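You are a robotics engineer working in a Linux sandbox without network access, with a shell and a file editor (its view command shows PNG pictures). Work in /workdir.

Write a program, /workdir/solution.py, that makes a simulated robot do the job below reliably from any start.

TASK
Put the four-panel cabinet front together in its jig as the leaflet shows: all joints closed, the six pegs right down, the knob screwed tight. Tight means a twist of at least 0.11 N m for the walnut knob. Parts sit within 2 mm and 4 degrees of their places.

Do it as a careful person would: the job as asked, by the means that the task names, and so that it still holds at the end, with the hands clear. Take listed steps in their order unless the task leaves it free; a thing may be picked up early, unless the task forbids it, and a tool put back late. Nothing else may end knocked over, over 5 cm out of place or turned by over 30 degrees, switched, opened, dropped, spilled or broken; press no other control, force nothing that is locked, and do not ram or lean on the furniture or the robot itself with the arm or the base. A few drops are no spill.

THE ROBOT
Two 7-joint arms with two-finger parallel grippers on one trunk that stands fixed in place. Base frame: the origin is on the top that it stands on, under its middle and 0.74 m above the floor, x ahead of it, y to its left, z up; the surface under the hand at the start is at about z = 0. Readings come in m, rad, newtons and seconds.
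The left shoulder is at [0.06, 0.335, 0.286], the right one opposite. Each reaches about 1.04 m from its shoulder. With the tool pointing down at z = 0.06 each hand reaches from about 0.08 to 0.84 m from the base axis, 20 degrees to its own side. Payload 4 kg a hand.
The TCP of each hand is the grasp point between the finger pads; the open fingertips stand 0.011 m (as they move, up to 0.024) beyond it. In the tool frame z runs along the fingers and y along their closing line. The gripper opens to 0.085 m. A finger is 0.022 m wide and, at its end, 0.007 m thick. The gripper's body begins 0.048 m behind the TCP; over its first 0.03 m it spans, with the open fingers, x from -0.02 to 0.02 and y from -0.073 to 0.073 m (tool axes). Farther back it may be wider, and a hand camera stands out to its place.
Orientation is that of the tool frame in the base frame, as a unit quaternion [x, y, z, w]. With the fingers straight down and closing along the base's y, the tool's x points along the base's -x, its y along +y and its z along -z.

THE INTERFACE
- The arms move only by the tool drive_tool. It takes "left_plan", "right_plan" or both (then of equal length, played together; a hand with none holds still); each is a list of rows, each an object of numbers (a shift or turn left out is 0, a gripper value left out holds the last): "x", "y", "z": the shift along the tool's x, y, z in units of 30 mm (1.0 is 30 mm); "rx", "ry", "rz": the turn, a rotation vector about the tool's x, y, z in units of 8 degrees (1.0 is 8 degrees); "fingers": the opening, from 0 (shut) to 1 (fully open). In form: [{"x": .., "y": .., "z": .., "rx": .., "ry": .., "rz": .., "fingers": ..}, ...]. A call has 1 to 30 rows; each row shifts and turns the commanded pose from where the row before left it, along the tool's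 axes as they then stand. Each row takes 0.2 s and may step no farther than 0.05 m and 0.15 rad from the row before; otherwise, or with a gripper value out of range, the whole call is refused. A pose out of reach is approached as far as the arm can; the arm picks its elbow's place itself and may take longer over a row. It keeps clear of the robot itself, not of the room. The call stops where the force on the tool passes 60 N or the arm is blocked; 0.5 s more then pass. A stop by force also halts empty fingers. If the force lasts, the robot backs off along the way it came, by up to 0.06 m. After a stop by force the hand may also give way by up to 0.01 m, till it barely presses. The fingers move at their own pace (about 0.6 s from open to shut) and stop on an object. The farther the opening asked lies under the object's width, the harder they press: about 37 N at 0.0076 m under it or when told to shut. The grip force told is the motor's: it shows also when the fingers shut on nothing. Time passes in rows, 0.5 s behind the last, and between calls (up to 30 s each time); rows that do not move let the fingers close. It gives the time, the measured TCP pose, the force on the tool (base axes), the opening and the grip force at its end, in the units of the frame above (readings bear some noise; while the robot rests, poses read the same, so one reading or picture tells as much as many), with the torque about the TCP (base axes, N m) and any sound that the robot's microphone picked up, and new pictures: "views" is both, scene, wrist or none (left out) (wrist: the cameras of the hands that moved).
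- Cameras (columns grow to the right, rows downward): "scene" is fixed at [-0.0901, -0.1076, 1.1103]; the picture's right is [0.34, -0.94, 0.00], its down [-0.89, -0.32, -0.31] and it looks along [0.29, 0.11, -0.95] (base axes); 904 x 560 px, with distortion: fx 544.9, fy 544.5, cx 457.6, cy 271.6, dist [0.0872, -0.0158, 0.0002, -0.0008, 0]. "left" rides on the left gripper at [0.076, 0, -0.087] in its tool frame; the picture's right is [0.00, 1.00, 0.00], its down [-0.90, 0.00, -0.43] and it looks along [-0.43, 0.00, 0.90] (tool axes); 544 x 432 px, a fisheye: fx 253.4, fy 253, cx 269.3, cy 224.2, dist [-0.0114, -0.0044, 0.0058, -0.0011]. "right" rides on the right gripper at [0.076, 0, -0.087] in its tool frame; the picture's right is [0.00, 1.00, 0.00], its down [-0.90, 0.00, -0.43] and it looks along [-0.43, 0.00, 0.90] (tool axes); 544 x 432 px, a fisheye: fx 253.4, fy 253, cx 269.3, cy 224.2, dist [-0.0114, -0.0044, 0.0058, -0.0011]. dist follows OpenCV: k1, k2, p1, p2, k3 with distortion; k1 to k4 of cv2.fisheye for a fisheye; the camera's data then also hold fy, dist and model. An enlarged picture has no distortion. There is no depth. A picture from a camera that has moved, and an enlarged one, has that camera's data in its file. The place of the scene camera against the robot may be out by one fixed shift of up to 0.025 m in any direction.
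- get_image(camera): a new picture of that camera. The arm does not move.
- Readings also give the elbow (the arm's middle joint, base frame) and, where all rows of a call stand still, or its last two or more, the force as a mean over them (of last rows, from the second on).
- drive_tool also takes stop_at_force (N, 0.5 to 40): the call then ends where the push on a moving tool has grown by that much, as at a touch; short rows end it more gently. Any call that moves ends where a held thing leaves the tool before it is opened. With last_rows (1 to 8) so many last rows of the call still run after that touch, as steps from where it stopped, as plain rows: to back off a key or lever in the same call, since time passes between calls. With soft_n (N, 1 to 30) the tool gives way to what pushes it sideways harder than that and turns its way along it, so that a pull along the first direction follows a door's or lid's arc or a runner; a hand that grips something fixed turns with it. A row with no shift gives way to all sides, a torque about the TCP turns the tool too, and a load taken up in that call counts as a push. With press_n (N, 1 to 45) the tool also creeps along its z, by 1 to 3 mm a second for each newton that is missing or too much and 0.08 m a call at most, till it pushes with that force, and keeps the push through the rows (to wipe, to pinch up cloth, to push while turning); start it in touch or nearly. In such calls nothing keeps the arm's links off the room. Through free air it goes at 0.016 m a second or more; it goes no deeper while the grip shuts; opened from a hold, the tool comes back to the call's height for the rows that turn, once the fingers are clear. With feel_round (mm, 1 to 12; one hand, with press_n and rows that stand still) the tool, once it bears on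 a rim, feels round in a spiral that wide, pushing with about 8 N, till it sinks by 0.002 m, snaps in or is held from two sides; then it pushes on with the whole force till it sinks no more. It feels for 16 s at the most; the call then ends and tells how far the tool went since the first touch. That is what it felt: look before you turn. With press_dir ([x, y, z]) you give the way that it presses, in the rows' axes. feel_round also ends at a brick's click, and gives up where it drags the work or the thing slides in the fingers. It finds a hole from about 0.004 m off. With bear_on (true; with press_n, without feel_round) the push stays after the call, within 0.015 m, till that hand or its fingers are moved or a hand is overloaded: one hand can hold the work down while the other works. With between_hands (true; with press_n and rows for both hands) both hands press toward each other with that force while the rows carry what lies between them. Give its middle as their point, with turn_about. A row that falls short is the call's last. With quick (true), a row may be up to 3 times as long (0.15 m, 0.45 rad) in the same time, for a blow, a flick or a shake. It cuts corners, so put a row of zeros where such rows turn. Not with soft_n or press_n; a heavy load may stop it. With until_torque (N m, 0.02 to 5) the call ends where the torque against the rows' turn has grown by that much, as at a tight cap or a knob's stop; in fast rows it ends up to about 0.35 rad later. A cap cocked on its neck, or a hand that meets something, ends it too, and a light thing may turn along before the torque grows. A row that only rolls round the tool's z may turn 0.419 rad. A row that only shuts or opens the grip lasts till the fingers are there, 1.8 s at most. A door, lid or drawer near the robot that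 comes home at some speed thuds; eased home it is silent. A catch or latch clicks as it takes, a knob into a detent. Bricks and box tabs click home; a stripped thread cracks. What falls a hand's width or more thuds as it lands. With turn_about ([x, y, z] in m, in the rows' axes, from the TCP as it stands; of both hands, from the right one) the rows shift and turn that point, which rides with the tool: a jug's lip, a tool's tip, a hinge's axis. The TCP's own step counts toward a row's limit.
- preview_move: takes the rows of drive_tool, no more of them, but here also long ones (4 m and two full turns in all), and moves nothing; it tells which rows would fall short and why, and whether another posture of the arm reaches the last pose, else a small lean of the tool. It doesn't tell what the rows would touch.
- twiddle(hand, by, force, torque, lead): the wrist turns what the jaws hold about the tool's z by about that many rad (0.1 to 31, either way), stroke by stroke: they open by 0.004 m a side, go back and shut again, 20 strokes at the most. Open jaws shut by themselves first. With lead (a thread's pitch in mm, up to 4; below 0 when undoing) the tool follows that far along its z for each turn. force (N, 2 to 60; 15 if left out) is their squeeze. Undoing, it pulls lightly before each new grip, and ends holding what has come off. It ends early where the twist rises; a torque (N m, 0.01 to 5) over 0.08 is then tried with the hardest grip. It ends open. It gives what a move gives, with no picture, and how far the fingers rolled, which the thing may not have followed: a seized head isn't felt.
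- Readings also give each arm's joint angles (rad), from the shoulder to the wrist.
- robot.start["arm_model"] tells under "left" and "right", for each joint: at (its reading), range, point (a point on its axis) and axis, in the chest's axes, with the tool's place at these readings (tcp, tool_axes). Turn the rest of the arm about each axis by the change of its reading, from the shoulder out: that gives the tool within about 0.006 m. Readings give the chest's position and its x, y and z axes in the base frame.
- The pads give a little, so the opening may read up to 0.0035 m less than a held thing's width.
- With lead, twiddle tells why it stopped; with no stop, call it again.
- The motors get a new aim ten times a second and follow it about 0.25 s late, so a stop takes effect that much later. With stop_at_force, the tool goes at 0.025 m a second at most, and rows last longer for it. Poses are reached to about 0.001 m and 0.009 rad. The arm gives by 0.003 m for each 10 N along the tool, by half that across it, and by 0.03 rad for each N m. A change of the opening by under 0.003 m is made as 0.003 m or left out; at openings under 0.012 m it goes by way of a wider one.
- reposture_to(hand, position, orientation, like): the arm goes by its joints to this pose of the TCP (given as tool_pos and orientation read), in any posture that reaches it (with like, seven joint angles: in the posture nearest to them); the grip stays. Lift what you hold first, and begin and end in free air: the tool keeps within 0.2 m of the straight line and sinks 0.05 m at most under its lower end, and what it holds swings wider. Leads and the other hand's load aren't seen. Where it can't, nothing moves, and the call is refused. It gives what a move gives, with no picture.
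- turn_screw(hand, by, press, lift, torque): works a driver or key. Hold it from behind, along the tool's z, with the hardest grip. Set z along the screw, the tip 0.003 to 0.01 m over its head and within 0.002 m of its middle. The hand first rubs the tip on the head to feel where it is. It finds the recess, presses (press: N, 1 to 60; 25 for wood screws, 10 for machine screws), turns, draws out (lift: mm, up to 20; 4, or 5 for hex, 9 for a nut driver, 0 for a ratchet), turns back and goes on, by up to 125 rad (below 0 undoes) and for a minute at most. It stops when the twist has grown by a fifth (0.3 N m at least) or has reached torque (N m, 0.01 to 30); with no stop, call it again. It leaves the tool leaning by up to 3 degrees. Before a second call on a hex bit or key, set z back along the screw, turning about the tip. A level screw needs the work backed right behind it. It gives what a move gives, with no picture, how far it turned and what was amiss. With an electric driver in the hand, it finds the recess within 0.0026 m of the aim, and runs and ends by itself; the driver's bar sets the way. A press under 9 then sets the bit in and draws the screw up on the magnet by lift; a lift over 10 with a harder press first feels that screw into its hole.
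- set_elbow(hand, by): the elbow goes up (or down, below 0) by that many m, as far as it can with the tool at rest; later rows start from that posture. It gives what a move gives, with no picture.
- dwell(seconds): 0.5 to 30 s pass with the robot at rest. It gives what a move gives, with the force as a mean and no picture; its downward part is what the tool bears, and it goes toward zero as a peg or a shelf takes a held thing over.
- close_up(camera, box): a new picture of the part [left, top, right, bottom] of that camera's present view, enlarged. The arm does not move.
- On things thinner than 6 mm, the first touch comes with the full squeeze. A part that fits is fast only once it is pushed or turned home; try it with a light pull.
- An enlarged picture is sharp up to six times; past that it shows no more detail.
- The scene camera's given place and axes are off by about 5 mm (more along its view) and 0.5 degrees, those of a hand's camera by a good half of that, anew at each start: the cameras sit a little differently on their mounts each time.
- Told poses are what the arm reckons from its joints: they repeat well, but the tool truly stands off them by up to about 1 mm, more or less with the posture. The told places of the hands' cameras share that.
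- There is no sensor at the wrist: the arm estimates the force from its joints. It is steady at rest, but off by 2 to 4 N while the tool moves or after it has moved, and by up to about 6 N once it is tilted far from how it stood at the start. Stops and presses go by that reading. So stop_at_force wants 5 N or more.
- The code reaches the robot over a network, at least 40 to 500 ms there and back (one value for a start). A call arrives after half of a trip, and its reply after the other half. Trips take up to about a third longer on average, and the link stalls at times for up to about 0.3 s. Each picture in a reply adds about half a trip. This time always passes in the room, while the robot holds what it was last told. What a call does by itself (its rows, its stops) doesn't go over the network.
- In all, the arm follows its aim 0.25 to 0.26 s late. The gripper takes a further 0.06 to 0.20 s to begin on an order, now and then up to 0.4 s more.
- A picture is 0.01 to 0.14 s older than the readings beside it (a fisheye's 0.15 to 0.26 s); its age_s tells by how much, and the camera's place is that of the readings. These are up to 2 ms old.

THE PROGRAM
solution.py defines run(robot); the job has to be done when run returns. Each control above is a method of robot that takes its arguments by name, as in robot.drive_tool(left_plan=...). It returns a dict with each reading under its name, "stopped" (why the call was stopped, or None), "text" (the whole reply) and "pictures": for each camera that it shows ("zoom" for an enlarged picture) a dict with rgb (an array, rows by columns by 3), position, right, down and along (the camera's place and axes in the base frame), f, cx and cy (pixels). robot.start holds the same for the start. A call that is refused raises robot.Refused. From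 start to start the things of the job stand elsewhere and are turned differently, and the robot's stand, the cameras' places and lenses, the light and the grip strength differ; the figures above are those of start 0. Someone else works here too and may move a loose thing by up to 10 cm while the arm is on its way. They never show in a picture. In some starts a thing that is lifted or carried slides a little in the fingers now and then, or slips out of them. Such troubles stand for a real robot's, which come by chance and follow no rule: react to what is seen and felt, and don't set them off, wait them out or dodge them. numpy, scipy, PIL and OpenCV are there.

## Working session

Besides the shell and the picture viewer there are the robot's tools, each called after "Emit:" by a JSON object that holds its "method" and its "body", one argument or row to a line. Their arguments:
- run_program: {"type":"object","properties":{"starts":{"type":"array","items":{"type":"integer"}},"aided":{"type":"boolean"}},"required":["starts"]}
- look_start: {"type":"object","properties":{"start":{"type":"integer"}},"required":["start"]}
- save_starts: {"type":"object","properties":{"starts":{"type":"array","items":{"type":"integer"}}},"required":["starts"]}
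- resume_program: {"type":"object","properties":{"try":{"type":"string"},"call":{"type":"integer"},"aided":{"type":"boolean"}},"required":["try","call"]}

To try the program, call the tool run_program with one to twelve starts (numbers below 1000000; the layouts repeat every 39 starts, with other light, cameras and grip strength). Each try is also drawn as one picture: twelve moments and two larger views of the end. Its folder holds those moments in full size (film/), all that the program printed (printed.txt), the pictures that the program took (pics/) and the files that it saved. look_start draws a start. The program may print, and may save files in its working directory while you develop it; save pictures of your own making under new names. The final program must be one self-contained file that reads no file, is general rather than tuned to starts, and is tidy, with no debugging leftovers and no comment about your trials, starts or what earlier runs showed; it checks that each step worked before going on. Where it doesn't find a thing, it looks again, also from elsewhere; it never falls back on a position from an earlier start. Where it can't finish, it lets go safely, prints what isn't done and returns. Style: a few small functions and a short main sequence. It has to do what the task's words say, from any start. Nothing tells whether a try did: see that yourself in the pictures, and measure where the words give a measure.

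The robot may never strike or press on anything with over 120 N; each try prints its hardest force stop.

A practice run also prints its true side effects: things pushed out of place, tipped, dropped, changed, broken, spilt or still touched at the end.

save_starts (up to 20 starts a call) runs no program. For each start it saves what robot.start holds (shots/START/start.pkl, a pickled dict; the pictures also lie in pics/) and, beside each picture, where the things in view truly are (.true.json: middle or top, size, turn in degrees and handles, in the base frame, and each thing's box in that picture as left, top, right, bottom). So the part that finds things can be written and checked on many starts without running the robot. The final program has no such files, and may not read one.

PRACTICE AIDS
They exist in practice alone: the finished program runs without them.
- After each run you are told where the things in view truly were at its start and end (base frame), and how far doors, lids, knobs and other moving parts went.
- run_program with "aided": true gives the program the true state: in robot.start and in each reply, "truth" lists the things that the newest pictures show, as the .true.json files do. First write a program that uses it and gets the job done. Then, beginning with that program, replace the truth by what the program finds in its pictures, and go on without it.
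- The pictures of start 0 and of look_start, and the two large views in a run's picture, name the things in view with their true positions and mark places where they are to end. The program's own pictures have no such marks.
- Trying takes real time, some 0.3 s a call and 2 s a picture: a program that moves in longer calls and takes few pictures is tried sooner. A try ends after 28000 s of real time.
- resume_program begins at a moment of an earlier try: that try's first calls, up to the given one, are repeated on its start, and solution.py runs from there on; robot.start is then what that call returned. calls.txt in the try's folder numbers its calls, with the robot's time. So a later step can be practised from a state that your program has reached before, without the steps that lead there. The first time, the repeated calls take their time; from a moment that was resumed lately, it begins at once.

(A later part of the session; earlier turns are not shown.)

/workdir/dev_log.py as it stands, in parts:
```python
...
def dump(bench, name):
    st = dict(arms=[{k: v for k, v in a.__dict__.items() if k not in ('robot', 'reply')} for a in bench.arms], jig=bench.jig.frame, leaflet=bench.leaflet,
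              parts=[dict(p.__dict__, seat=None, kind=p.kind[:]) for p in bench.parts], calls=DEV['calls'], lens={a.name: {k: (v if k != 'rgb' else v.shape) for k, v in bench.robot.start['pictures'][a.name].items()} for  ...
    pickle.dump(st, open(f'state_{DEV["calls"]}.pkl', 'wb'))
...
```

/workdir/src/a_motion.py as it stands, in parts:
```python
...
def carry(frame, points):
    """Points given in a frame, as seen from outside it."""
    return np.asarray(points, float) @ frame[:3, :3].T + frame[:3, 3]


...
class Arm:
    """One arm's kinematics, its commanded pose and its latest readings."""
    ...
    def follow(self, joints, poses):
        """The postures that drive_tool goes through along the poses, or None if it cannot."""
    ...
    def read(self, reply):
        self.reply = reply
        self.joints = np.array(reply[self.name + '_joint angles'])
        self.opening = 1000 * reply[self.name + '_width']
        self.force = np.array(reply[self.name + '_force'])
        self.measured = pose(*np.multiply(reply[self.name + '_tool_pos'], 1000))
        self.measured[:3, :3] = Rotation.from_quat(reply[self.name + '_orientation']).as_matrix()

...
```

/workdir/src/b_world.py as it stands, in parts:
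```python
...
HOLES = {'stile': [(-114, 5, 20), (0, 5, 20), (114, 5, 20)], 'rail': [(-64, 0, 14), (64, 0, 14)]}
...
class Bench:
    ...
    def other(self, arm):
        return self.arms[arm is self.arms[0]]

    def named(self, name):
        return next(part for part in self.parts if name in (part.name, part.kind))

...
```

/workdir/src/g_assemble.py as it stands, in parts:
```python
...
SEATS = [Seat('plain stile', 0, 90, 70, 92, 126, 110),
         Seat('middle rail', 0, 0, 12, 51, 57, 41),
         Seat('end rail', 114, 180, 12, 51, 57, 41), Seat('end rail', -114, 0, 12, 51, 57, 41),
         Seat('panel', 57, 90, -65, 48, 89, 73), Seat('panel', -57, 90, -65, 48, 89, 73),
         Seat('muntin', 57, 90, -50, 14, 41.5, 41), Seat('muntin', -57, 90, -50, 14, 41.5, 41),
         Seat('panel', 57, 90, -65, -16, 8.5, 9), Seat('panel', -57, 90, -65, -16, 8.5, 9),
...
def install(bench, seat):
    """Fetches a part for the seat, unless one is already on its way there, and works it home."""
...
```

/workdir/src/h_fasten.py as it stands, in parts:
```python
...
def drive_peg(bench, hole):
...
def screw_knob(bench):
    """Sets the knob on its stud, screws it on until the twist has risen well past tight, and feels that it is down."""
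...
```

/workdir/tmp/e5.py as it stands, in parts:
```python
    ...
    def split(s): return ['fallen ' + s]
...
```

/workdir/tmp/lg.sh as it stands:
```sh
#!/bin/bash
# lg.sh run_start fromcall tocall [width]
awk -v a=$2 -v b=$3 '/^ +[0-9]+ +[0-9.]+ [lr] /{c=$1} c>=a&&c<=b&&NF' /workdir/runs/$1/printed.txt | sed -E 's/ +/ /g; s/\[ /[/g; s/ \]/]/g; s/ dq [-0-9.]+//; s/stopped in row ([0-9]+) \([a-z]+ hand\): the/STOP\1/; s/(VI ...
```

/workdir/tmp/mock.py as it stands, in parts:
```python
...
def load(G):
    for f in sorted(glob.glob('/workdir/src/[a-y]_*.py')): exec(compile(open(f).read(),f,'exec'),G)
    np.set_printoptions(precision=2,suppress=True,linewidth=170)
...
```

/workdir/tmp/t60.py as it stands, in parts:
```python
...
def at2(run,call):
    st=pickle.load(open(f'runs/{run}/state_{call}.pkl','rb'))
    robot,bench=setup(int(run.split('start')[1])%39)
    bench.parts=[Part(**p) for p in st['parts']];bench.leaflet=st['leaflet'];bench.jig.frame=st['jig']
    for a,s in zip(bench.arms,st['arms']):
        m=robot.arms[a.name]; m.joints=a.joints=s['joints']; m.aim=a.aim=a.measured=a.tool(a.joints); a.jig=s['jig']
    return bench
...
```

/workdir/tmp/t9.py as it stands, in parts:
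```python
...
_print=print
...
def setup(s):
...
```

```bash
cd /workdir; tmp/lg.sh 029_start660 205 219 | cut -c1-190; grep -h "^REAR muntin" -A1 runs/02[5-9]*/printed.txt | grep -v '^--' | paste - - | awk '{print $4, $NF}' | sort -n | awk 'NR<=8 {print} {a[NR]=$0} END {print "..."; for(i=NR-5;i<=NR;i++) print a[i]; print NR}'
```

```text
 205 391.1 r let_go set_down n 4 to [261.1 59.4 139.3] err [-0.01 -0.27 0.17] [0. 3. 0.] w 85.3 F [-0.5 -1.4 -2.] 
 VIEW 49 check_place
 MEASURE v49 muntin True moved [0.7 0.4] 0.0 jig [-49.3 57.4] 90.0 | muntin bar off [-1.19 -0.23] 180.0 z [0.012, 0.032] tilt 0
 207 392.8 r come_down take n 2 to [261.8 59.8 65.3] err [0.99 0.23 -0.63] [0. -0. -3.] w 32.1 F [-3.2 -2.2 -0.2] 
 208 394.6 r feel come_down n 6 to [261.8 59.8 39.3] err [-0.11 0.13 -0.33] [-1. 1. -3.] w 32.1 F [-2. -1.6 1.2] 
 209 395.6 r fingers 0.0 err [-0.01 0.13 -0.23] w 21.6 F [-2. -1.7 1.8] 
 210 398.9 r feel slide_in n14 to [292.5 61.3 39.3] err [-2.66 -0.59 -0.42] [-3. 6. 8.] w 21.6 F [-6.3 -2.7 1.7] 
 211 400.5 r fingers 25.6 err [-2.56 -0.79 -0.52] w 25.7 F [-2.1 -0.6 -0.1] 
 212 403.3 r feel feel n11 to [324. 59.4 39.3] err [-0.27 -0.37 0.08] [-4. -1. 0.] w 25.7 F [-1.4 -1.8 -1.9] 
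 213 405.4 r let_go slide_in n 4 to [324. 59.4 139.3] err [-0.07 0.53 0.58] [-3. -6. 0.] w 84.8 F [-1.7 -1.6 -1.6] 
SLID muntin [13.77 56.51 12.08]
 214 406.2 r move travel n 1 to [292.4 59.4 139.1] err [0.16 0.13 -0.24] [-4. 1. 3.] w 84.8 F [-3.3 -0.3 -1.] 
 215 407.6 r come_down push_home n 2 to [291.3 59.3 65.1] err [0.11 0.21 -0.53] [-1. -1. 0.] w 0.0 F [-0.1 -0.1 0.3] 
 216 409.4 r feel come_down n 6 to [291.3 59.3 39.1] err [0.01 0.21 -0.73] [-3. -0. 0.] w 0.0 F [-1.4 -2.5 1.1] 
 217 412.6 r feel feel n13 to [328.2 59.4 39.1] err [-0.87 0.32 -0.53] [-3. -0. 0.] w 0.0 F [-1.8 -1.7 -1.5] 
PUSH muntin reached -0.37
 218 414.2 r push_home close_up_ n 5 to [358.3 59.4 139.1] err [-0.5 -0.77 0.27] [3. 0. 0.] w 84.8 F [-0.5 -2.1 -2.2] 
 VIEW 50 short_of_home
REAR muntin 34.3 -1.37 36
 TRUE muntin bar [0.351, 0.059, 0.022] -89.0 x-home -1.7
STEP install call 219 clock 414.2 muntin -57
-1.37 -1.7
-1.2 -0.7
-0.6 0.3
-0.53 -0.7
-0.5 1.3
-0.43 -0.7
-0.39 -0.7
-0.39 -0.7
...
2.0 1.3
2.1 0.3
2.1 0.3
2.1 1.3
2.1 1.3
2.6 1.3
115
```

```bash
cd /workdir; grep -H " dq " runs/02[2-9]*/printed.txt | awk '{for(i=1;i<=NF;i++) if($i=="dq") d=$(i+1); if (d>0.09 || d<0) print}' | grep -v "force on the tool\|left the tool" | cut -c6-200 | head -60; grep -c " dq " runs/02[2-9]*/printed.txt | awk -F: '{s+=$2} END {print s}'
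```

```text
025_start312/printed.txt:   113  233.7 r move      travel    n 4 to [323.2  52.1 139.2] err [0.39 0.2  0.4 ] [-0. -6. -2.] dq 0.16 w 84.9 F [-0.6  0.6  0.2] 
025_start321/printed.txt:     9   21.7 r move      travel    n12 to [328.    0.2 203. ] err [-0.1 -0.5 -0.8] [ 1.  4. -3.] dq 0.11 w 85.2 F [-0.2 -0.3  0.8] 
025_start339/printed.txt:   455  843.3 r move      travel    n12 to [ 287.5 -113.1  197.6] err [ 0.49 -0.18  0.57] [4. 1. 2.] dq 0.43 w 85.2 F [-1.4  1.2 -0.2] 
025_start340/printed.txt:    61  118.3 l move      travel    n 9 to [360.6 426.2 103. ] err [ 0.33  0.86 -0.2 ] [-4.  0. -0.] dq 0.59 w 85.2 F [0.5 0.1 0.4] 
025_start340/printed.txt:   132  256.2 l move      travel    n11 to [322.9 111.  147.2] err [ 0.26 -0.38  0.1 ] [ 2. -2. -1.] dq 0.23 w 32.0 F [ 0.9 -0.9  0.2] 
025_start342/printed.txt:   294  685.6 r move      travel    n11 to [ 177.5 -268.1  253. ] err [0.9  0.15 0.7 ] [-4. -4. -3.] dq 0.28 w 85.3 F [ 0.2 -1.5 -0.1] 
025_start344/printed.txt:    58  126.3 l move      travel    n 8 to [272.9 496.1 103. ] err [ 0.78  0.03 -0.6 ] [-5. -3. -2.] dq 0.60 w 85.0 F [ 0.8  0.4 -0.2] 
025_start344/printed.txt:   282  613.4 r move      travel    n 2 to [246.2   9.5 136. ] err [-0.67 -0.36 -0.16] [-0. -3.  0.] dq 0.12 w 85.0 F [ 1.1 -0.7  0.2] 
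025_start345/printed.txt:     6   20.2 r move      travel    n 6 to [ 273.8 -363.   283. ] err [0.  0.3 0.9] [ 2. -6. -2.] dq 0.23 w 85.1 F [0.1 0.  0. ] 
025_start345/printed.txt:   251  602.0 r feel      come_down n 6 to [ 264.1 -336.1   26.7] err [ 0.66 -0.65 -0.  ] [ 6. -2. -0.] dq 0.14 w 63.4 F [ 1.4 -1.  -0.7] 
025_start347/printed.txt:    52  103.4 l move      travel    n 9 to [162.  151.8 173. ] err [-0.7  0.3  0.4] [ 1.  1. -3.] dq 0.69 w 85.1 F [1.5 1.  0.1] 
025_start347/printed.txt:    75  168.4 l move      travel    n 4 to [381.4  51.9 138.7] err [-0.46 -0.55 -0.3 ] [-3.  0. -1.] dq 0.25 w 85.1 F [-0.6  1.9 -0.1] 
025_start347/printed.txt:   346  723.6 r move      travel    n 4 to [225.4  52.  139.1] err [ 0.97 -0.28 -0.22] [1. 4. 4.] dq 0.16 w 85.1 F [-0.3 -1.4 -1.1] 
026_start236/printed.txt:   112  226.3 l move      travel    n 9 to [324.1  10.2 147.2] err [ 0.51 -0.17 -1.  ] [ 6. -6. -5.] dq 0.49 w 31.8 F [-3.2  1.4 -0.9] 
026_start256/printed.txt:     9   23.0 r move      travel    n12 to [ 328.  -104.8  203. ] err [-1.   0.7  0.4] [0. 0. 0.] dq 1.52 w 85.3 F [-0.3 -0.5  0.6] 
026_start256/printed.txt:   177  350.4 r move      park      n14 to [ 380.  -617.4  400. ] err [-0.2  -0.46  0.5 ] [8. 1. 0.] dq 0.58 w 85.3 F [ 0.5  0.  -0.3] 
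026_start256/printed.txt:   241  488.4 r move      park      n13 to [ 380.  -617.4  400. ] err [-0.    0.04  0.7 ] [ 4. -1.  2.] dq 0.68 w 85.3 F [0.1 0.2 0.5] 
026_start256/printed.txt:   317  654.9 l move      travel    n27 to [ 251.2 -167.5  138.7] err [ 1.07  0.22 -0.81] [-0.  3. -4.] dq 0.13 w 32.1 F [-0.9  0.2  1. ] 
026_start321/printed.txt:     9   21.7 r move      travel    n12 to [328.    0.2 203. ] err [ 0.   0.1 -1.4] [-0.  6. -3.] dq 0.12 w 85.2 F [-0.1 -0.4  0.6] 
026_start321/printed.txt:   116  228.7 l move      travel    n 3 to [209.7 356.2 253. ] err [ 0.2 -0.4  0.4] [ 2. -4.  4.] dq 0.16 w 85.2 F [ 0.4 -1.5 -1. ] 
026_start402/printed.txt:    30   49.3 l move      travel    n13 to [321.9   6.5 203. ] err [ 0.31  0.03 -0.1 ] [ 1. -1.  0.] dq 0.17 w 85.2 F [-0.2  1.6 -0.2] 
026_start402/printed.txt:   107  196.6 l move      travel    n10 to [341.6 500.5 135.2] err [-0.52 -0.62  0.2 ] [1. 2. 2.] dq 0.52 w 85.2 F [ 0.5 -1.7 -0.6] 
026_start402/printed.txt:   113  205.1 l move      travel    n 9 to [323.1 211.9 147.2] err [ 0.13 -0.12  0.39] [-6.  0. -1.] dq 0.70 w 32.0 F [-0.2  1.3 -1.1] 
026_start405/printed.txt:   299  591.6 l move      travel    n13 to [251.5 -17.4 138.7] err [-0.22  0.05  0.19] [-6. -0. -3.] dq 0.36 w 31.9 F [ 0.  -0.4 -2.3] 
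026_start406/printed.txt:   180  457.9 r feel      set_down  n 5 to [ 245.9 -246.2   38.7] err [ 0.29 -0.11  0.31] [-0.  2. -5.] dq 0.11 w 52.8 F [ 1.9 -0.3  0.3] 
026_start406/printed.txt:   182  464.9 r move      park      n14 to [ 380.  -617.9  400. ] err [-0.1   1.01  1.3 ] [-1. -2. -1.] dq 0.62 w 85.2 F [0.2 0.4 0.1] 
026_start406/printed.txt:   239  619.5 r move      park      n13 to [ 380.  -617.9  400. ] err [ 0.2   0.01 -0.2 ] [2. 2. 2.] dq 0.48 w 85.2 F [0.  0.5 0.8] 
026_start409/printed.txt:    30   51.1 l move      travel    n13 to [320.8   6.5 203. ] err [-0.17 -0.09 -0.51] [1. 1. 0.] dq 0.15 w 85.1 F [0.6 0.8 2.4] 
026_start409/printed.txt:   164  278.4 l move      travel    n 5 to [273.2 592.8 103. ] err [-0.17  0.21 -0.2 ] [-2. -0.  2.] dq 0.47 w 85.1 F [ 1.  -1.2  0.6] 
026_start409/printed.txt:   322  586.0 r move      travel    n 4 to [246.8  45.5 136. ] err [-0.06 -0.38  0.22] [ 1. -4.  4.] dq 0.12 w 85.1 F [-0.3  0.8 -0.2] 
026_start411/printed.txt:   337  645.4 l move      travel    n12 to [250.9 -27.4 138.7] err [-0.27 -0.11 -1.  ] [ 1. -1. -6.] dq 0.19 w 31.9 F [ 0.5  1.5 -1.1] 
026_start412/printed.txt:     9   22.8 r move      travel    n13 to [ 325.  -104.8  203. ] err [ 1.  -0.  -0.4] [-3. -0. -0.] dq 0.10 w 85.3 F [ 0.8  0.7 -1.1] 
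026_start412/printed.txt:    62  109.5 r move      travel    n11 to [ 321.4 -102.2  203. ] err [-1.12 -0.54  0.1 ] [ 7.  4. -3.] dq 0.37 w 85.3 F [ 0.   0.6 -1.9] 
026_start412/printed.txt:   115  198.1 r move      travel    n11 to [ 321.6 -101.9  203. ] err [ 0.29  0.48 -0.5 ] [ 4.  1. -1.] dq 0.36 w 85.3 F [-0.6  0.  -1.4] 
026_start412/printed.txt:   168  284.8 r move      travel    n13 to [ 321.4 -101.8  203. ] err [ 0.37  0.81 -0.7 ] [-4.  7.  1.] dq 0.30 w 85.3 F [ 0.  -0.1 -1. ] 
026_start412/printed.txt:   176  293.1 r move      travel    n 4 to [ 325.4 -327.9  213. ] err [0.86 0.79 0.2 ] [2. 2. 2.] dq 0.12 w 85.3 F [ 0.4  0.6 -0.6] 
026_start412/printed.txt:   593 1005.9 r move      travel    n12 to [ 321.6 -101.9  203. ] err [-0.31 -0.06 -0.11] [ 1.  1. -0.] dq 1.49 w 85.3 F [ 0.7  1.5 -1. ] 
026_start421/printed.txt:    54  111.7 l move      travel    n 5 to [336.9 381.  173. ] err [ 0.9   0.41 -0.8 ] [-1.  3. -0.] dq 0.30 w 85.1 F [-1.1  1.5  0.7] 
026_start421/printed.txt:    96  205.2 l move      travel    n 9 to [321.9 102.6 139.2] err [-0.83  0.28  0.29] [ 2.  0. -7.] dq 0.10 w 31.4 F [ 1.2 -1.  -0.5] 
026_start421/printed.txt:   108  228.9 l move      travel    n12 to [245.4 547.3 135.2] err [1.65 0.66 0.1 ] [ 2. -5. -1.] dq 0.33 w 85.1 F [-0.3 -0.6  1.2] 
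026_start421/printed.txt:   114  239.6 l move      travel    n 9 to [321.9 211.6 147.2] err [ 0.34 -0.12 -0.41] [-0.  4. -1.] dq 1.08 w 31.8 F [0.8 0.4 0.2] 
026_start421/printed.txt:   277  588.2 r feel      come_down n 6 to [ 258.7 -223.4   26.7] err [-0.34 -0.43  0.5 ] [-6.  1. -4.] dq 0.11 w 62.9 F [ 1.1 -2.7  0.9] 
026_start421/printed.txt:   280  598.4 r move      travel    n28 to [245.  -22.4 131.8] err [ 0.98 -0.14 -0.97] [ 3.  0. -1.] dq 0.20 w 52.9 F [-1.5  0.1  1.1] 
026_start421/printed.txt:   283  604.3 r let_go    set_down  n 4 to [245.  -22.4 131.8] err [ 0.98 -0.04  0.33] [-6. -0. -1.] dq 0.10 w 85.1 F [-0.9 -0.8  1.9] 
026_start421/printed.txt:   284  606.6 r move      travel    n 5 to [245.   45.6 136. ] err [0.23 0.73 0.43] [-6.  3.  5.] dq 0.16 w 85.1 F [-0.3 -1.8  1.1] 
027_start412/printed.txt:     9   23.6 r move      travel    n13 to [ 325.  -104.8  203. ] err [ 0.7 -0.  -0.5] [ 1.  7. -3.] dq 0.11 w 85.3 F [ 1.3  1.  -1.4] 
027_start412/printed.txt:   177  351.9 r move      park      n14 to [ 380. -618.  400.] err [-0.5  -0.26  0.1 ] [ 2. -0.  4.] dq 0.60 w 85.3 F [ 0.4  0.9 -3.1] 
027_start412/printed.txt:   231  469.2 r move      park      n13 to [ 380. -618.  400.] err [-0.6   0.44 -0.2 ] [ 4.  0. -2.] dq 0.66 w 85.3 F [ 2.3  0.4 -0.9] 
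027_start457/printed.txt:    62  120.1 l move      travel    n 9 to [360.6 426.2 103. ] err [ 0.03  0.36 -1.1 ] [-1. -2.  2.] dq 0.59 w 85.2 F [-0.8 -1.4  0.4] 
027_start457/printed.txt:   117  231.6 l move      travel    n10 to [323.5 111.4 147.2] err [ 0.06 -0.14  0.5 ] [2. 2. 5.] dq 0.19 w 32.0 F [-1.1 -0.6  0.7] 
027_start462/printed.txt:   264  510.3 r feel      come_down n 6 to [ 263.7 -336.    26.7] err [-0.03 -0.23  0.2 ] [1. 1. 7.] dq 0.17 w 62.4 F [-1.   0.1  0.9] 
027_start465/printed.txt:   374  736.5 r move      travel    n36 to [ 215.4 -272.   108.9] err [ 0.09 -0.21 -0.14] [4. 3. 3.] dq 0.11 w 85.1 F [-0.6 -1.3  0.4] 
027_start470/printed.txt:     8   20.7 r move      travel    n12 to [325.   -5.8 203. ] err [-0.3  1.2 -1.1] [-6. -3.  3.] dq 0.12 w 85.1 F [ 0.8  0.7 -1. ] 
027_start470/printed.txt:   115  219.7 l move      travel    n 9 to [323.   10.6 147.2] err [-0.42 -0.29  0.  ] [-2.  0. -4.] dq 0.46 w 31.8 F [0.6 0.5 0.6] 
027_start471/printed.txt:    31   52.3 l move      travel    n12 to [320.4   5.3 203. ] err [0.36 1.07 0.81] [-1. -4.  0.] dq 0.16 w 85.1 F [-1.4  2.7  0.1] 
027_start472/printed.txt:   162  344.1 r move      travel    n 5 to [225.5  18.  115. ] err [-0.33  0.23 -0.31] [-2.  2. -2.] dq 0.48 w 85.1 F [ 0.1 -2.8  0.3] 
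027_start474/printed.txt:    55  109.2 l move      travel    n 8 to [428.4 523.5 103. ] err [-0.42  1.48 -0.5 ] [-3.  5.  0.] dq 0.38 w 85.3 F [ 1.3 -0.4 -0.1] 
027_start484/printed.txt:   179  396.3 r feel      set_down  n 5 to [ 245.9 -246.1   38.7] err [-0.41 -0.6  -0.51] [-1.  2. -0.] dq 0.12 w 52.4 F [-0.7 -0.1 -3.5] 
027_start484/printed.txt:   181  403.4 r move      park      n14 to [ 380.  -617.7  400. ] err [ 1.4   0.67 -0.4 ] [4. 3. 3.] dq 0.68 w 85.2 F [ 0.8 -2.5 -0.6] 
027_start484/printed.txt:   238  546.0 r move      park      n13 to [ 380.  -617.7  400. ] err [-0.5  -0.23 -0.3 ] [ 2. -3. -1.] dq 0.46 w 85.2 F [ 0.4  0.5 -0.5] 
20205
```

```bash
cd /workdir; grep -l "arm was blocked" runs/0*/printed.txt; ls runs/*/views.pkl | tr '\n' ' '; sed -n 560,600p runs/029_start655/printed.txt | cut -c1-200
```

```text
runs/006_start0/printed.txt
runs/029_start655/printed.txt
runs/007_start14/views.pkl runs/007_start16/views.pkl runs/007_start2/views.pkl runs/007_start33/views.pkl runs/008_start16/views.pkl runs/009_start0/views.pkl runs/009_start16/views.pkl runs/009_start2/views.pkl runs/009_start5/views.pkl runs/010_start0/views.pkl runs/012_start1/views.pkl runs/012_start13/views.pkl runs/012_start22/views.pkl runs/012_start3/views.pkl runs/012_start30/views.pkl runs/012_start4/views.pkl runs/012_start7/views.pkl runs/012_start9/views.pkl runs/015_start43/views.pkl runs/015_start50/views.pkl runs/015_start53/views.pkl runs/015_start65/views.pkl runs/017_start104/views.pkl runs/017_start123/views.pkl runs/017_start134/views.pkl runs/017_start146/views.pkl runs/017_start155/views.pkl runs/017_start2/views.pkl runs/017_start49/views.pkl runs/017_start71/views.pkl runs/017_start93/views.pkl runs/017_start97/views.pkl runs/018_start69/views.pkl runs/020_start256/views.pkl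 runs/021_start206/views.pkl runs/022_start216/views.pkl runs/023_start216/views.pkl runs/024_start216/views.pkl    429  843.4 r come_down press_dow n 2 to [289.4 101.3 123.6] err [-0.06  0.42 -0.13] [-4. -0.  3.] dq 0.01 w 0.0 F [-0.2  0.  -0.1] 
   430  845.2 r feel      come_down n 6 to [289.4 101.3  97.6] err [ 0.04 -0.28 -0.43] [-4. -0.  3.] dq 0.00 w 0.0 F [-0.8  0.7  0. ] 
   431  849.0 r feel      press_dow n17 to [289.4 101.3  65.6] err [ 1.14  1.02 14.07] [ 5. -4.  4.] dq 0.03 w 0.0 F [0.  0.9 1.2] stopped in row 16 (right hand): the force on the tool change
TOP peg 0.0718267997280293
   432  851.0 r let_go    press_dow n 4 to [290.2 101.9 179.7] err [-0.39 -1.05  0.1 ] [0. 7. 0.] dq 0.01 w 85.3 F [-0.5  0.8 -1. ] 
STEP drive_peg call 432 clock 851.0
   433  853.8 r move      travel    n10 to [ 474.6 -275.1  158.9] err [-2.45 -1.69  1.15] [-0.  4. -6.] dq 0.01 w 85.3 F [-0.2  0.9 -0.9] 
  VIEW 85 call 434 look/check_place/bring/bring/bring_over/set_peg/drive_peg
  MEASURE v85 peg  True moved [0.2  0.03] 0.0 jig [ 164.52 -376.89] 100.1 | draw peg off [  58.84 -263.08] 159.0 z [0.014, 0.056] tilt 0
   435  855.7 r come_down take      n 2 to [ 474.8 -275.1   84.9] err [ 0.76  0.28 -0.45] [-4.  2.  4.] dq 0.00 w 18.0 F [-1.4  0.6 -0.3] 
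   436  857.6 r feel      come_down n 6 to [ 474.8 -275.1   58.9] err [-0.14 -0.12 -0.45] [-4.  2.  4.] dq 0.00 w 18.0 F [0.1 1.3 0. ] 
   437  858.9 r fingers 0.0 err [-0.14 -0.02 -0.15] w 7.9 F [0.1 1.3 0.3] 
   438  861.4 r go        bring     n 5 to [ 474.8 -275.1  158.9] err [-0.14  0.68 -0.35] [-4.  2.  4.] dq 0.00 w 7.9 F [-0.3  1.  -0.3] 
   439  863.5 r move      travel    n 7 to [302.4 -19.5 164.7] err [-0.78 -0.07 -1.06] [-2. -8.  0.] dq 0.02 w 7.9 F [-0.7  0.7 -1. ] 
   440  865.4 r fingers 85.0 err [ 0.33 -0.04 -0.64] w 85.3 F [-0.5  0.8 -1.3] 
DROPPED ON PURPOSE peg [302.4 -19.6 163.6]
the peg slipped out of the fingers; trying again
   441  868.0 r move      travel    n 6 to [ 396.  -227.1  173. ] err [-0.21 -0.2  -1.2 ] [ 1. -4.  2.] dq 0.01 w 85.3 F [-0.4  1.5 -0.8] 
  VIEW 86 call 442 look/look_at/look_down_on/find_pegs/recover/persist/persist
  VIEW 87 call 443 look/find_pegs/recover/persist/persist/assemble/run
  MEASURE v87 peg  False moved [0. 0.] 0.0 jig [ 166.87 -376.98] 100.1 | draw peg off [  61.19 -263.17] 159.0 z [0.014, 0.056] tilt 0
  MEASURE v87 peg  False moved [0. 0.] 0.0 jig [ 160.71 -342.53] 100.1 | draw peg off [  55.12 -228.7 ] 159.0 z [0.014, 0.056] tilt 0
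  MEASURE v87 peg  False moved [0. 0.] 0.0 jig [ 154.55 -308.07] 100.1 | draw peg off [  49.04 -194.23] 159.0 z [0.014, 0.056] tilt 0
  MEASURE v87 peg  False moved [0. 0.] 0.0 jig [ 148.38 -273.62] 100.1 | draw peg off [  42.96 -159.77] 159.0 z [0.014, 0.056] tilt 0
  MEASURE v87 peg  False moved [0. 0.] 0.0 jig [ 142.22 -239.17] 100.1 | draw peg off [  36.88 -125.3 ] 159.0 z [0.014, 0.056] tilt 0
  MEASURE v87 peg  False moved [0. 0.] 0.0 jig [ 136.06 -204.72] 100.1 | draw peg off [ 30.81 -90.83] 159.0 z [0.014, 0.056] tilt 0
   444  871.6 r move      travel    n 5 to [264.3 -85.6 205. ] err [0.6  0.69 0.7 ] [-2. -1. -4.] dq 0.01 w 85.3 F [-0.5  0.8 -1.5] 
  VIEW 88 call 445 look/look_at/look_down_on/orange_patch/find_stray_peg/find_pegs/recover
PATCH 150 0
   446  874.0 r move      travel    n 5 to [143.2  36.6 173. ] err [ 0.44  0.54 -0.1 ] [-3.  1.  0.] dq 0.01 w 85.3 F [-0.8  0.9 -0.7] 
  VIEW 89 call 447 look/look_at/look_down_on/orange_patch/find_stray_peg/find_pegs/recover
PATCH 150 0
   448  877.7 r move      travel    n12 to [ 114.6 -119.4  173. ] err [0.28 0.55 0.2 ] [ 3.  5. -2.] dq 0.02 w 85.3 F [-0.2  0.7 -1.4] 
  VIEW 90 call 449 look/look_at/look_down_on/orange_patch/find_stray_peg/find_pegs/recover
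PATCH 150 111
   450  881.8 r move      travel    n14 to [ 223.3 -167.3  173. ] err [ 0.75 -0.18  0.2 ] [2. 4. 0.] dq 0.04 w 85.3 F [-1.6  0.7 -0.9] 
  VIEW 91 call 451 look/look_at/look_down_on/orange_patch/find_stray_peg/find_pegs/recover
PATCH 45 217
RECT (259.8517150878906, -100.32649993896484) 4.9497575759887695 38.89088439941406 45.0
   452  886.6 r move      travel    n13 to [ 314.5 -155.   103.5] err [-3.48  1.46  0.96] [-47.  -3.  -1.] dq 0.23 w 85.3 F [-0.7  0.9 -2.6] stopped in row 13 (right hand): the arm was blocked (upper 
the right arm was stopped on its way: stopped in row 13 (right hand): the arm was blocked (upper arm on something outside); the commanded pose is now the measured one; trying again
```

```bash
cd /workdir; cat > tmp/t65.py <<'EOF'
"""replay steps in the mock; pair predicted paths with the logged deviation"""
exec(open('tmp/t60.py').read().split("if __name__=='__main__':\n    b=")[0])
import re,glob
REC=[];CUR={}
class Done(Exception): pass
_dr=Arm.drive
def dr(self,poses,*a,**k):
    path=self.follow(self.joints,poses)
    L=CUR['log']
    while L and L[0] is None: L.pop(0)
    if not L: raise Done
    arm,n,to,dq,line=L.pop(0)
    if arm!=self.name[0] or abs(n-len(poses))>1 or norm(to-poses[-1][:3,3])>8 or 'stopped' in line and 'force on' not in line: raise Done
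    if path and 'stopped' not in line: REC.append(dict(run=CUR['run'],line=line,dq=dq,path=np.array(path),arm=arm,other=CUR['b'].other(self).joints.copy()))
    if dq>.09: raise Done
    return _dr(self,poses,*a,**k)
Arm.drive=dr
for run in sys.argv[2:]:
    run=run.split('/')[-1];txt=open(f'runs/{run}/printed.txt').read()
    seat=iter(SEATS);np_=0
    for step in txt.split('STEP ')[1:]:
        name,_,call=step.split()[:3]
        log=[]
        for l in step.split('\n'):
            m=re.match(r'\s+\d+\s+[\d.]+ ([lr]) .* n ?(\d+) to \[(.*?)\] .* dq (\S+)',l)
            if m: log.append((m[1],int(m[2]),np.array(m[3].split(),float),float(m[4]),l))
        s=next(seat) if name=='install' else None
        if name not in('install','drive_peg','screw_knob'): continue
        try: b=at2(run,int(call))
        except Exception as e: continue
        CUR.update(log=log,run=run,b=b)
        try:
            if name=='install':
                if any(not p.name for p in b.parts if p.kind in('stile','rail')): continue
                install(b,s)
            elif name=='drive_peg':
                np_+=1;drive_peg(b,carry(b.named('plain stile' if np_<4 else 'knob stile').frame,HOLES['stile'])[(np_-1)%3])
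            else: screw_knob(b)
        except (Done,Trouble,AssertionError,ValueError): pass
pickle.dump(REC,open(sys.argv[1],'wb'));_print(len(REC),sum(r['dq']>.09 for r in REC))
EOF
export OMP_NUM_THREADS=1; (timeout 570 python3 tmp/t65.py tmp/rec1.pkl runs/02[57]_* runs/029_start6[2-4]* > tmp/o1.txt 2>&1 &  timeout 570 python3 tmp/t65.py tmp/rec2.pkl runs/02[68]_* runs/029_start6[56]* > tmp/o2.txt 2>&1; wait); tail -5 tmp/o1.txt tmp/o2.txt
```

```text
tail: option used in invalid context -- 5
```

```bash
cd /workdir; tail -n 5 tmp/o1.txt; tail -n 5 tmp/o2.txt; cat > tmp/t66.py <<'EOF'
exec(open('tmp/t60.py').read().split("if __name__=='__main__':\n    b=")[0])
R=pickle.load(open('tmp/rec1.pkl','rb'))+pickle.load(open('tmp/rec2.pkl','rb'))
robot,b=setup(0);A={a.name[0]:a for a in b.arms}
lim=np.array(robot.start['arm_model']['left']['range']);_print(lim.T)
for r in R:
    p=r['path'];r['m']=np.minimum(p-lim[:,0],lim[:,1]-p).min(0);r['step']=np.abs(np.diff(p,axis=0)).max()
for r in sorted(R,key=lambda r:-r['dq']):
    if r['dq']>.06: _print(r['run'][2:],r['line'][:7],r['arm'],'dq',r['dq'],'n',len(r['path'])-1,'m',r['m'],'step %.2f'%r['step'],r['path'][0],r['path'][-1])
G=[r for r in R if r['dq']<=.06]
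_print(len(G));_print(np.percentile([r['m'] for r in G],[0,.1,.5,1,5],axis=0));_print(np.percentile([r['step'] for r in G],[90,99,99.9,100]))
EOF
python3 tmp/t66.py | cut -c1-230
```

```text
Traceback (most recent call last):
  File "/workdir/tmp/t66.py", line 2, in <module>
    R=pickle.load(open('tmp/rec1.pkl','rb'))+pickle.load(open('tmp/rec2.pkl','rb'))
                  ~~~~^^^^^^^^^^^^^^^^^^^^^
FileNotFoundError: [Errno 2] No such file or directory: 'tmp/rec1.pkl'
```

```bash
cd /workdir; export OMP_NUM_THREADS=1; sed -i "s/^        except (Done,Trouble,AssertionError,ValueError): pass/        except (Done,Trouble,AssertionError,ValueError): pass\n    pickle.dump(REC,open(sys.argv[1],'wb'));_print(run,len(REC),time.process_time(),flush=True)/" tmp/t65.py; (nohup python3 tmp/t65.py tmp/rec1.pkl runs/02[57]_* runs/029_start6[2-4]* > tmp/o1.txt 2>&1 &  nohup python3 tmp/t65.py tmp/rec2.pkl runs/02[68]_* runs/029_start6[56]* > tmp/o2.txt 2>&1 &) ; sleep 100; cat tmp/o1.txt tmp/o2.txt
```

```text
025_start312 239 56.225937245
026_start236 213 51.589248483
```

```bash
cd /workdir; for s in 625 637 646 652; do echo == $s; n=$(grep -n "DROPPED ON PURPOSE" runs/029_start$s/printed.txt | head -1 | cut -d: -f1); sed -n "$((n-2)),$((n+62))p" runs/029_start$s/printed.txt | grep -v "VIEW\|move      travel\|move      park" | sed 's/ err .* w / w /' | cut -c1-170 | head -30; done
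```

```text
== 625
   327  650.8 r fingers 85.0 w 85.3 F [-1.7  1.  -0.2] 
DROPPED ON PURPOSE peg [ 416.  -112.1  164.6]
the peg slipped out of the fingers; trying again
  MEASURE v64 peg  True moved [-2.17 -0.78] 0.0 jig [ 113.83 -380.77] 92.1 | draw peg off [  0.88 -35.22] -179.0 z [0.008, 0.05] tilt 0
  MEASURE v64 peg  True moved [-1.47 -0.95] 0.0 jig [ 113.27 -345.96] 92.1 | draw peg off [ 0.36 -0.42] -179.0 z [0.008, 0.05] tilt 0
  MEASURE v64 peg  True moved [-1.07 -0.94] 0.0 jig [ 112.39 -310.97] 92.1 | draw peg off [ 0.54 -0.43] -179.0 z [0.008, 0.05] tilt 0
  MEASURE v64 peg  True moved [-0.36 -1.21] 0.0 jig [ 111.83 -276.27] 92.1 | draw peg off [ 0.03 -0.72] -179.0 z [0.008, 0.05] tilt 0
  MEASURE v64 peg  True moved [ 0.24 -1.19] 0.0 jig [ 111.16 -241.27] 92.1 | draw peg off [ 0.41 -0.72] -179.0 z [0.008, 0.05] tilt 0
  MEASURE v64 peg  False moved [0. 0.] 0.0 jig [ 109.65 -205.1 ] 92.1 | draw peg off [-1.05 35.45] -179.0 z [0.008, 0.05] tilt 0
PATCH 150 740
PATCH 45 0
PATCH 150 219
PATCH 45 0
PATCH 150 82
PATCH 45 0
   337  667.7 r REPOSTURE [-0.29  0.21 -0.62  2.06  0.15  0.92 -0.41] -> [ 1.27  0.13  0.    2.22 -0.    0.79 -0.22] got [ 1.22  0.13 -0.06  2.21  0.02  0.79 -0.24] 
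PATCH 150 9
PATCH 150 0
PATCH 150 0
PATCH 150 0
PATCH 150 0
   351  703.2 r REPOSTURE [ 1.1   0.68 -0.42  1.39  0.29  1.13  0.01] -> [-0.66 -0.05  0.    2.41  0.    0.78 -1.43] got [-0.52 -0.05  0.14  2.42  0.01  0.78 -1.44] 
PATCH 150 0
PATCH 150 0
PATCH 150 0
a peg is not to be found; trying again
  MEASURE v76 peg  False moved [0. 0.] 0.0 jig [-130.  520.] 0.1 | draw peg off [-235.67  633.89] 169.0 z [0.014, 0.056] tilt 0
the peg is not where it was thought to be; trying again
  MEASURE v78 peg  True moved [0.7 3.3] 0.0 jig [ 113.65 -379.74] 90.1 | draw peg off [  0.7 -34.2] 179.0 z [0.008, 0.05] tilt 0
  MEASURE v78 peg  True moved [0.  3.1] 0.0 jig [ 112.9  -344.94] 90.1 | draw peg off [0.  0.6] 179.0 z [0.008, 0.05] tilt 0
== 637
   331  692.5 r fingers 85.0 w 84.8 F [ 1.9 -1.6  0.1] 
DROPPED ON PURPOSE peg [ 416.1 -112.   164.4]
the peg slipped out of the fingers; trying again
  MEASURE v63 peg  True moved [-0.93  0.44] 0.0 jig [ 162.44 -403.16] 94.0 | draw peg off [  2.17 -34.85] -180.0 z [0.008, 0.05] tilt 0
  MEASURE v63 peg  True moved [-1.13  0.42] 0.0 jig [ 159.77 -368.26] 94.0 | draw peg off [-0.47  0.05] -180.0 z [0.008, 0.05] tilt 0
  MEASURE v63 peg  True moved [-1.35  0.61] 0.0 jig [ 157.09 -333.16] 94.0 | draw peg off [-0.12  0.15] -180.0 z [0.008, 0.05] tilt 0
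  MEASURE v63 peg  True moved [-1.58  1.09] 0.0 jig [ 154.39 -297.76] 94.0 | draw peg off [0.2  0.55] -180.0 z [0.008, 0.05] tilt 0
  MEASURE v63 peg  True moved [-1.58  1.09] 0.0 jig [ 151.92 -262.85] 94.0 | draw peg off [-0.24  0.46] -180.0 z [0.008, 0.05] tilt 0
  MEASURE v63 peg  False moved [0. 0.] 0.0 jig [ 151.03 -229.03] 94.0 | draw peg off [-1.1  34.29] -180.0 z [0.008, 0.05] tilt 0
PATCH 150 450
PATCH 45 0
PATCH 150 162
PATCH 45 0
PATCH 150 35
PATCH 45 63
RECT (416.5555114746094, -112.40880584716797) 8.0 8.0 90.0
  MEASURE v68 peg  True moved [5.8 3.8] 0.0 jig [ 111.38 -109.63] 90.0 | draw peg off [6.34 3.72] -163.0 z [0.014, 0.056] tilt 0
   345  710.1 r come_down take      n 2 to [ 422.3 -108.3  108.9] w 30.4 F [ 0.2 -0.7  1.8] 
   346  712.0 r feel      come_down n 6 to [ 422.3 -108.3   82.9] w 30.4 F [ 0.3 -1.5  1.8] 
   347  713.1 r fingers 0.0 w 0.0 F [ 0.2 -1.5  1.2] 
   348  716.0 r let_go    clear_han n 4 to [ 422.3 -108.3  182.9] w 85.2 F [ 0.3  0.2 -0.9] 
the peg was not between the fingers; trying again
  MEASURE v70 peg  True moved [-0.76  0.85] 0.0 jig [ 162.61 -402.75] 94.0 | draw peg off [  2.34 -34.44] -180.0 z [0.008, 0.05] tilt 0
  MEASURE v70 peg  True moved [-0.78  1.05] 0.0 jig [ 160.13 -367.63] 94.0 | draw peg off [-0.11  0.68] -180.0 z [0.008, 0.05] tilt 0
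  MEASURE v70 peg  True moved [-1.26  0.81] 0.0 jig [ 157.18 -332.96] 94.0 | draw peg off [-0.04  0.36] -180.0 z [0.008, 0.05] tilt 0
  MEASURE v70 peg  True moved [-1.38  1.11] 0.0 jig [ 154.59 -297.75] 94.0 | draw peg off [0.4  0.56] -180.0 z [0.008, 0.05] tilt 0
  MEASURE v70 peg  True moved [-1.78  1.08] 0.0 jig [ 151.72 -262.87] 94.0 | draw peg off [-0.44  0.45] -180.0 z [0.008, 0.05] tilt 0
  MEASURE v70 peg  False moved [0. 0.] 0.0 jig [ 151.03 -229.03] 94.0 | draw peg off [-1.1  34.29] -180.0 z [0.008, 0.05] tilt 0
PATCH 150 502
PATCH 45 0
== 646
   SOUND None clock: 819.2 | left_tool_pos: [0.3758, 0.5604, 0.4003] | left_orientation: [0.928, 0.302, 0.208, -0.064] | left_force: [0.3, -0.7, -0.3] | left_mean force: 
   391  819.2 r fingers 85.0 w 85.2 F [-2.8  0.5  0.3] 
DROPPED ON PURPOSE peg [288.5 -84.2 164.3]
the peg slipped out of the fingers; trying again
  MEASURE v73 peg  True moved [-0.85  2.15] 0.0 jig [ 171.97 -385.48] 93.8 | draw peg off [  3.25 -35.14] 179.0 z [0.008, 0.05] tilt 0
  MEASURE v73 peg  True moved [-1.25  2.12] 0.0 jig [ 169.28 -350.58] 93.8 | draw peg off [ 0.41 -0.25] 179.0 z [0.008, 0.05] tilt 0
  MEASURE v73 peg  False moved [0. 0.] 0.0 jig [ 168.23 -317.78] 93.8 | draw peg off [-0.78 32.54] 179.0 z [0.008, 0.05] tilt 0
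  MEASURE v73 peg  False moved [0. 0.] 0.0 jig [ 165.95 -282.85] 93.8 | draw peg off [-3.22 67.46] 179.0 z [0.008, 0.05] tilt 0
  MEASURE v73 peg  False moved [0. 0.] 0.0 jig [ 163.66 -247.93] 93.8 | draw peg off [ -5.66 102.37] 179.0 z [0.008, 0.05] tilt 0
  MEASURE v73 peg  False moved [0. 0.] 0.0 jig [ 161.37 -213.  ] 93.8 | draw peg off [ 56.9  -98.71] -177.0 z [0.014, 0.056] tilt 0
PATCH 150 5
PATCH 150 252
PATCH 45 70
RECT (288.72894287109375, -83.92735290527344) 9.192387580871582 7.071067810058594 45.0
  MEASURE v77 peg  True moved [ 0.71 -7.5 ] 0.0 jig [-20.45 108.66] 44.8 | draw peg off [ 0.68 -5.85] 34.0 z [0.014, 0.056] tilt 0
   404  847.3 l come_down take      n 2 to [290.7 -89.8 109. ] w 30.4 F [-0.2  1.4  0.4] 
   405  849.2 l feel      come_down n 6 to [290.7 -89.8  83. ] w 30.4 F [-0.6  2.   0.2] 
   406  850.2 l fingers 0.0 w 0.0 F [-0.4  1.7 -0.3] 
   407  852.3 l let_go    clear_han n 4 to [290.7 -89.8 183. ] w 85.2 F [-1.2  1.1  0.1] 
the peg was not between the fingers; trying again
  MEASURE v79 peg  True moved [-2.63  1.82] 0.0 jig [ 173.19 -385.81] 93.8 | draw peg off [  4.47 -35.47] 179.0 z [0.008, 0.05] tilt 0
  MEASURE v79 peg  True moved [-3.32  1.57] 0.0 jig [ 170.21 -351.13] 93.8 | draw peg off [ 1.34 -0.8 ] 179.0 z [0.008, 0.05] tilt 0
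  MEASURE v79 peg  False moved [0. 0.] 0.0 jig [ 171.23 -317.79] 93.8 | draw peg off [ 2.22 32.54] 179.0 z [0.008, 0.05] tilt 0
  MEASURE v79 peg  False moved [0. 0.] 0.0 jig [ 168.95 -282.87] 93.8 | draw peg off [-0.22 67.46] 179.0 z [0.008, 0.05] tilt 0
  MEASURE v79 peg  False moved [0. 0.] 0.0 jig [ 166.66 -247.94] 93.8 | draw peg off [ -2.66 102.37] 179.0 z [0.008, 0.05] tilt 0
  MEASURE v79 peg  False moved [0. 0.] 0.0 jig [ 164.37 -213.02] 93.8 | draw peg off [ 59.9  -98.71] -177.0 z [0.014, 0.056] tilt 0
PATCH 150 2
PATCH 150 249
PATCH 45 68
RECT (288.3047180175781, -84.73196411132812) 9.192388534545898 7.77817440032959 45.0
== 652
   342  632.1 r fingers 85.0 w 85.1 F [ 1.4 -2.3  0.3] 
DROPPED ON PURPOSE peg [ 416.  -112.4  164.7]
the peg slipped out of the fingers; trying again
  MEASURE v69 peg  True moved [-5.85  2.81] 0.0 jig [ 168.18 -374.35] 97.9 | draw peg off [  3.33 -33.84] -179.0 z [0.008, 0.05] tilt 0
  MEASURE v69 peg  True moved [-4.97  3.04] 0.0 jig [ 164.23 -339.46] 97.9 | draw peg off [-0.66  1.05] -179.0 z [0.008, 0.05] tilt 0
  MEASURE v69 peg  True moved [-4.65  2.88] 0.0 jig [ 159.72 -304.96] 97.9 | draw peg off [-1.21  0.55] -179.0 z [0.008, 0.05] tilt 0
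  MEASURE v69 peg  True moved [-3.33  2.86] 0.0 jig [ 156.2  -270.31] 97.9 | draw peg off [-0.77  0.19] -179.0 z [0.008, 0.05] tilt 0
  MEASURE v69 peg  True moved [-2.61  2.76] 0.0 jig [ 152.09 -235.75] 97.9 | draw peg off [-0.92 -0.25] -179.0 z [0.008, 0.05] tilt 0
  MEASURE v69 peg  False moved [0. 0.] 0.0 jig [ 149.86 -203.85] 97.9 | draw peg off [-3.18 31.65] -179.0 z [0.008, 0.05] tilt 0
PATCH 150 403
PATCH 45 0
PATCH 150 847
PATCH 45 0
PATCH 150 2
PATCH 150 60
PATCH 45 15
PATCH 150 0
PATCH 150 0
PATCH 150 0
PATCH 150 0
   366  674.9 r REPOSTURE [ 0.99  0.73 -0.63  1.39  0.45  1.17 -0.11] -> [-0.65 -0.05  0.    2.41  0.    0.78 -1.44] got [-0.52 -0.05  0.13  2.41  0.01  0.78 -1.45] 
PATCH 150 0
PATCH 150 0
PATCH 150 0
a peg is not to be found; trying again
  MEASURE v82 peg  False moved [0. 0.] 0.0 jig [-130.  520.] -0.1 | draw peg off [-235.81  635.2 ] 48.0 z [0.014, 0.056] tilt 0
the peg is not where it was thought to be; trying again
  MEASURE v84 peg  True moved [-5.37  0.15] 0.0 jig [ 168.66 -374.01] 97.9 | draw peg off [  3.8  -33.49] -179.0 z [0.008, 0.05] tilt 0
```

```bash
cd /workdir; pgrep -af t65; tail -3 tmp/o1.txt tmp/o2.txt; wc -l src/*.py; cat mk.sh
```

```text
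  272 src/a_motion.py
  200 src/b_world.py
  120 src/c_view.py
  164 src/d_find.py
  201 src/e_measure.py
  289 src/f_handle.py
  178 src/f_recover.py
  193 src/g_assemble.py
  103 src/h_fasten.py
   73 src/z_main.py
 1793 total
#!/bin/bash
# mk.sh [dev files...]; with none, the final program
cd /workdir
if [ $# = 0 ]; then cat src/*.py | grep -v '  # dev$' > solution.py; else cat src/*.py "$@" > solution.py; fi
python3 -m py_compile solution.py && wc -l solution.py; datetail: option used in invalid context -- 3
```

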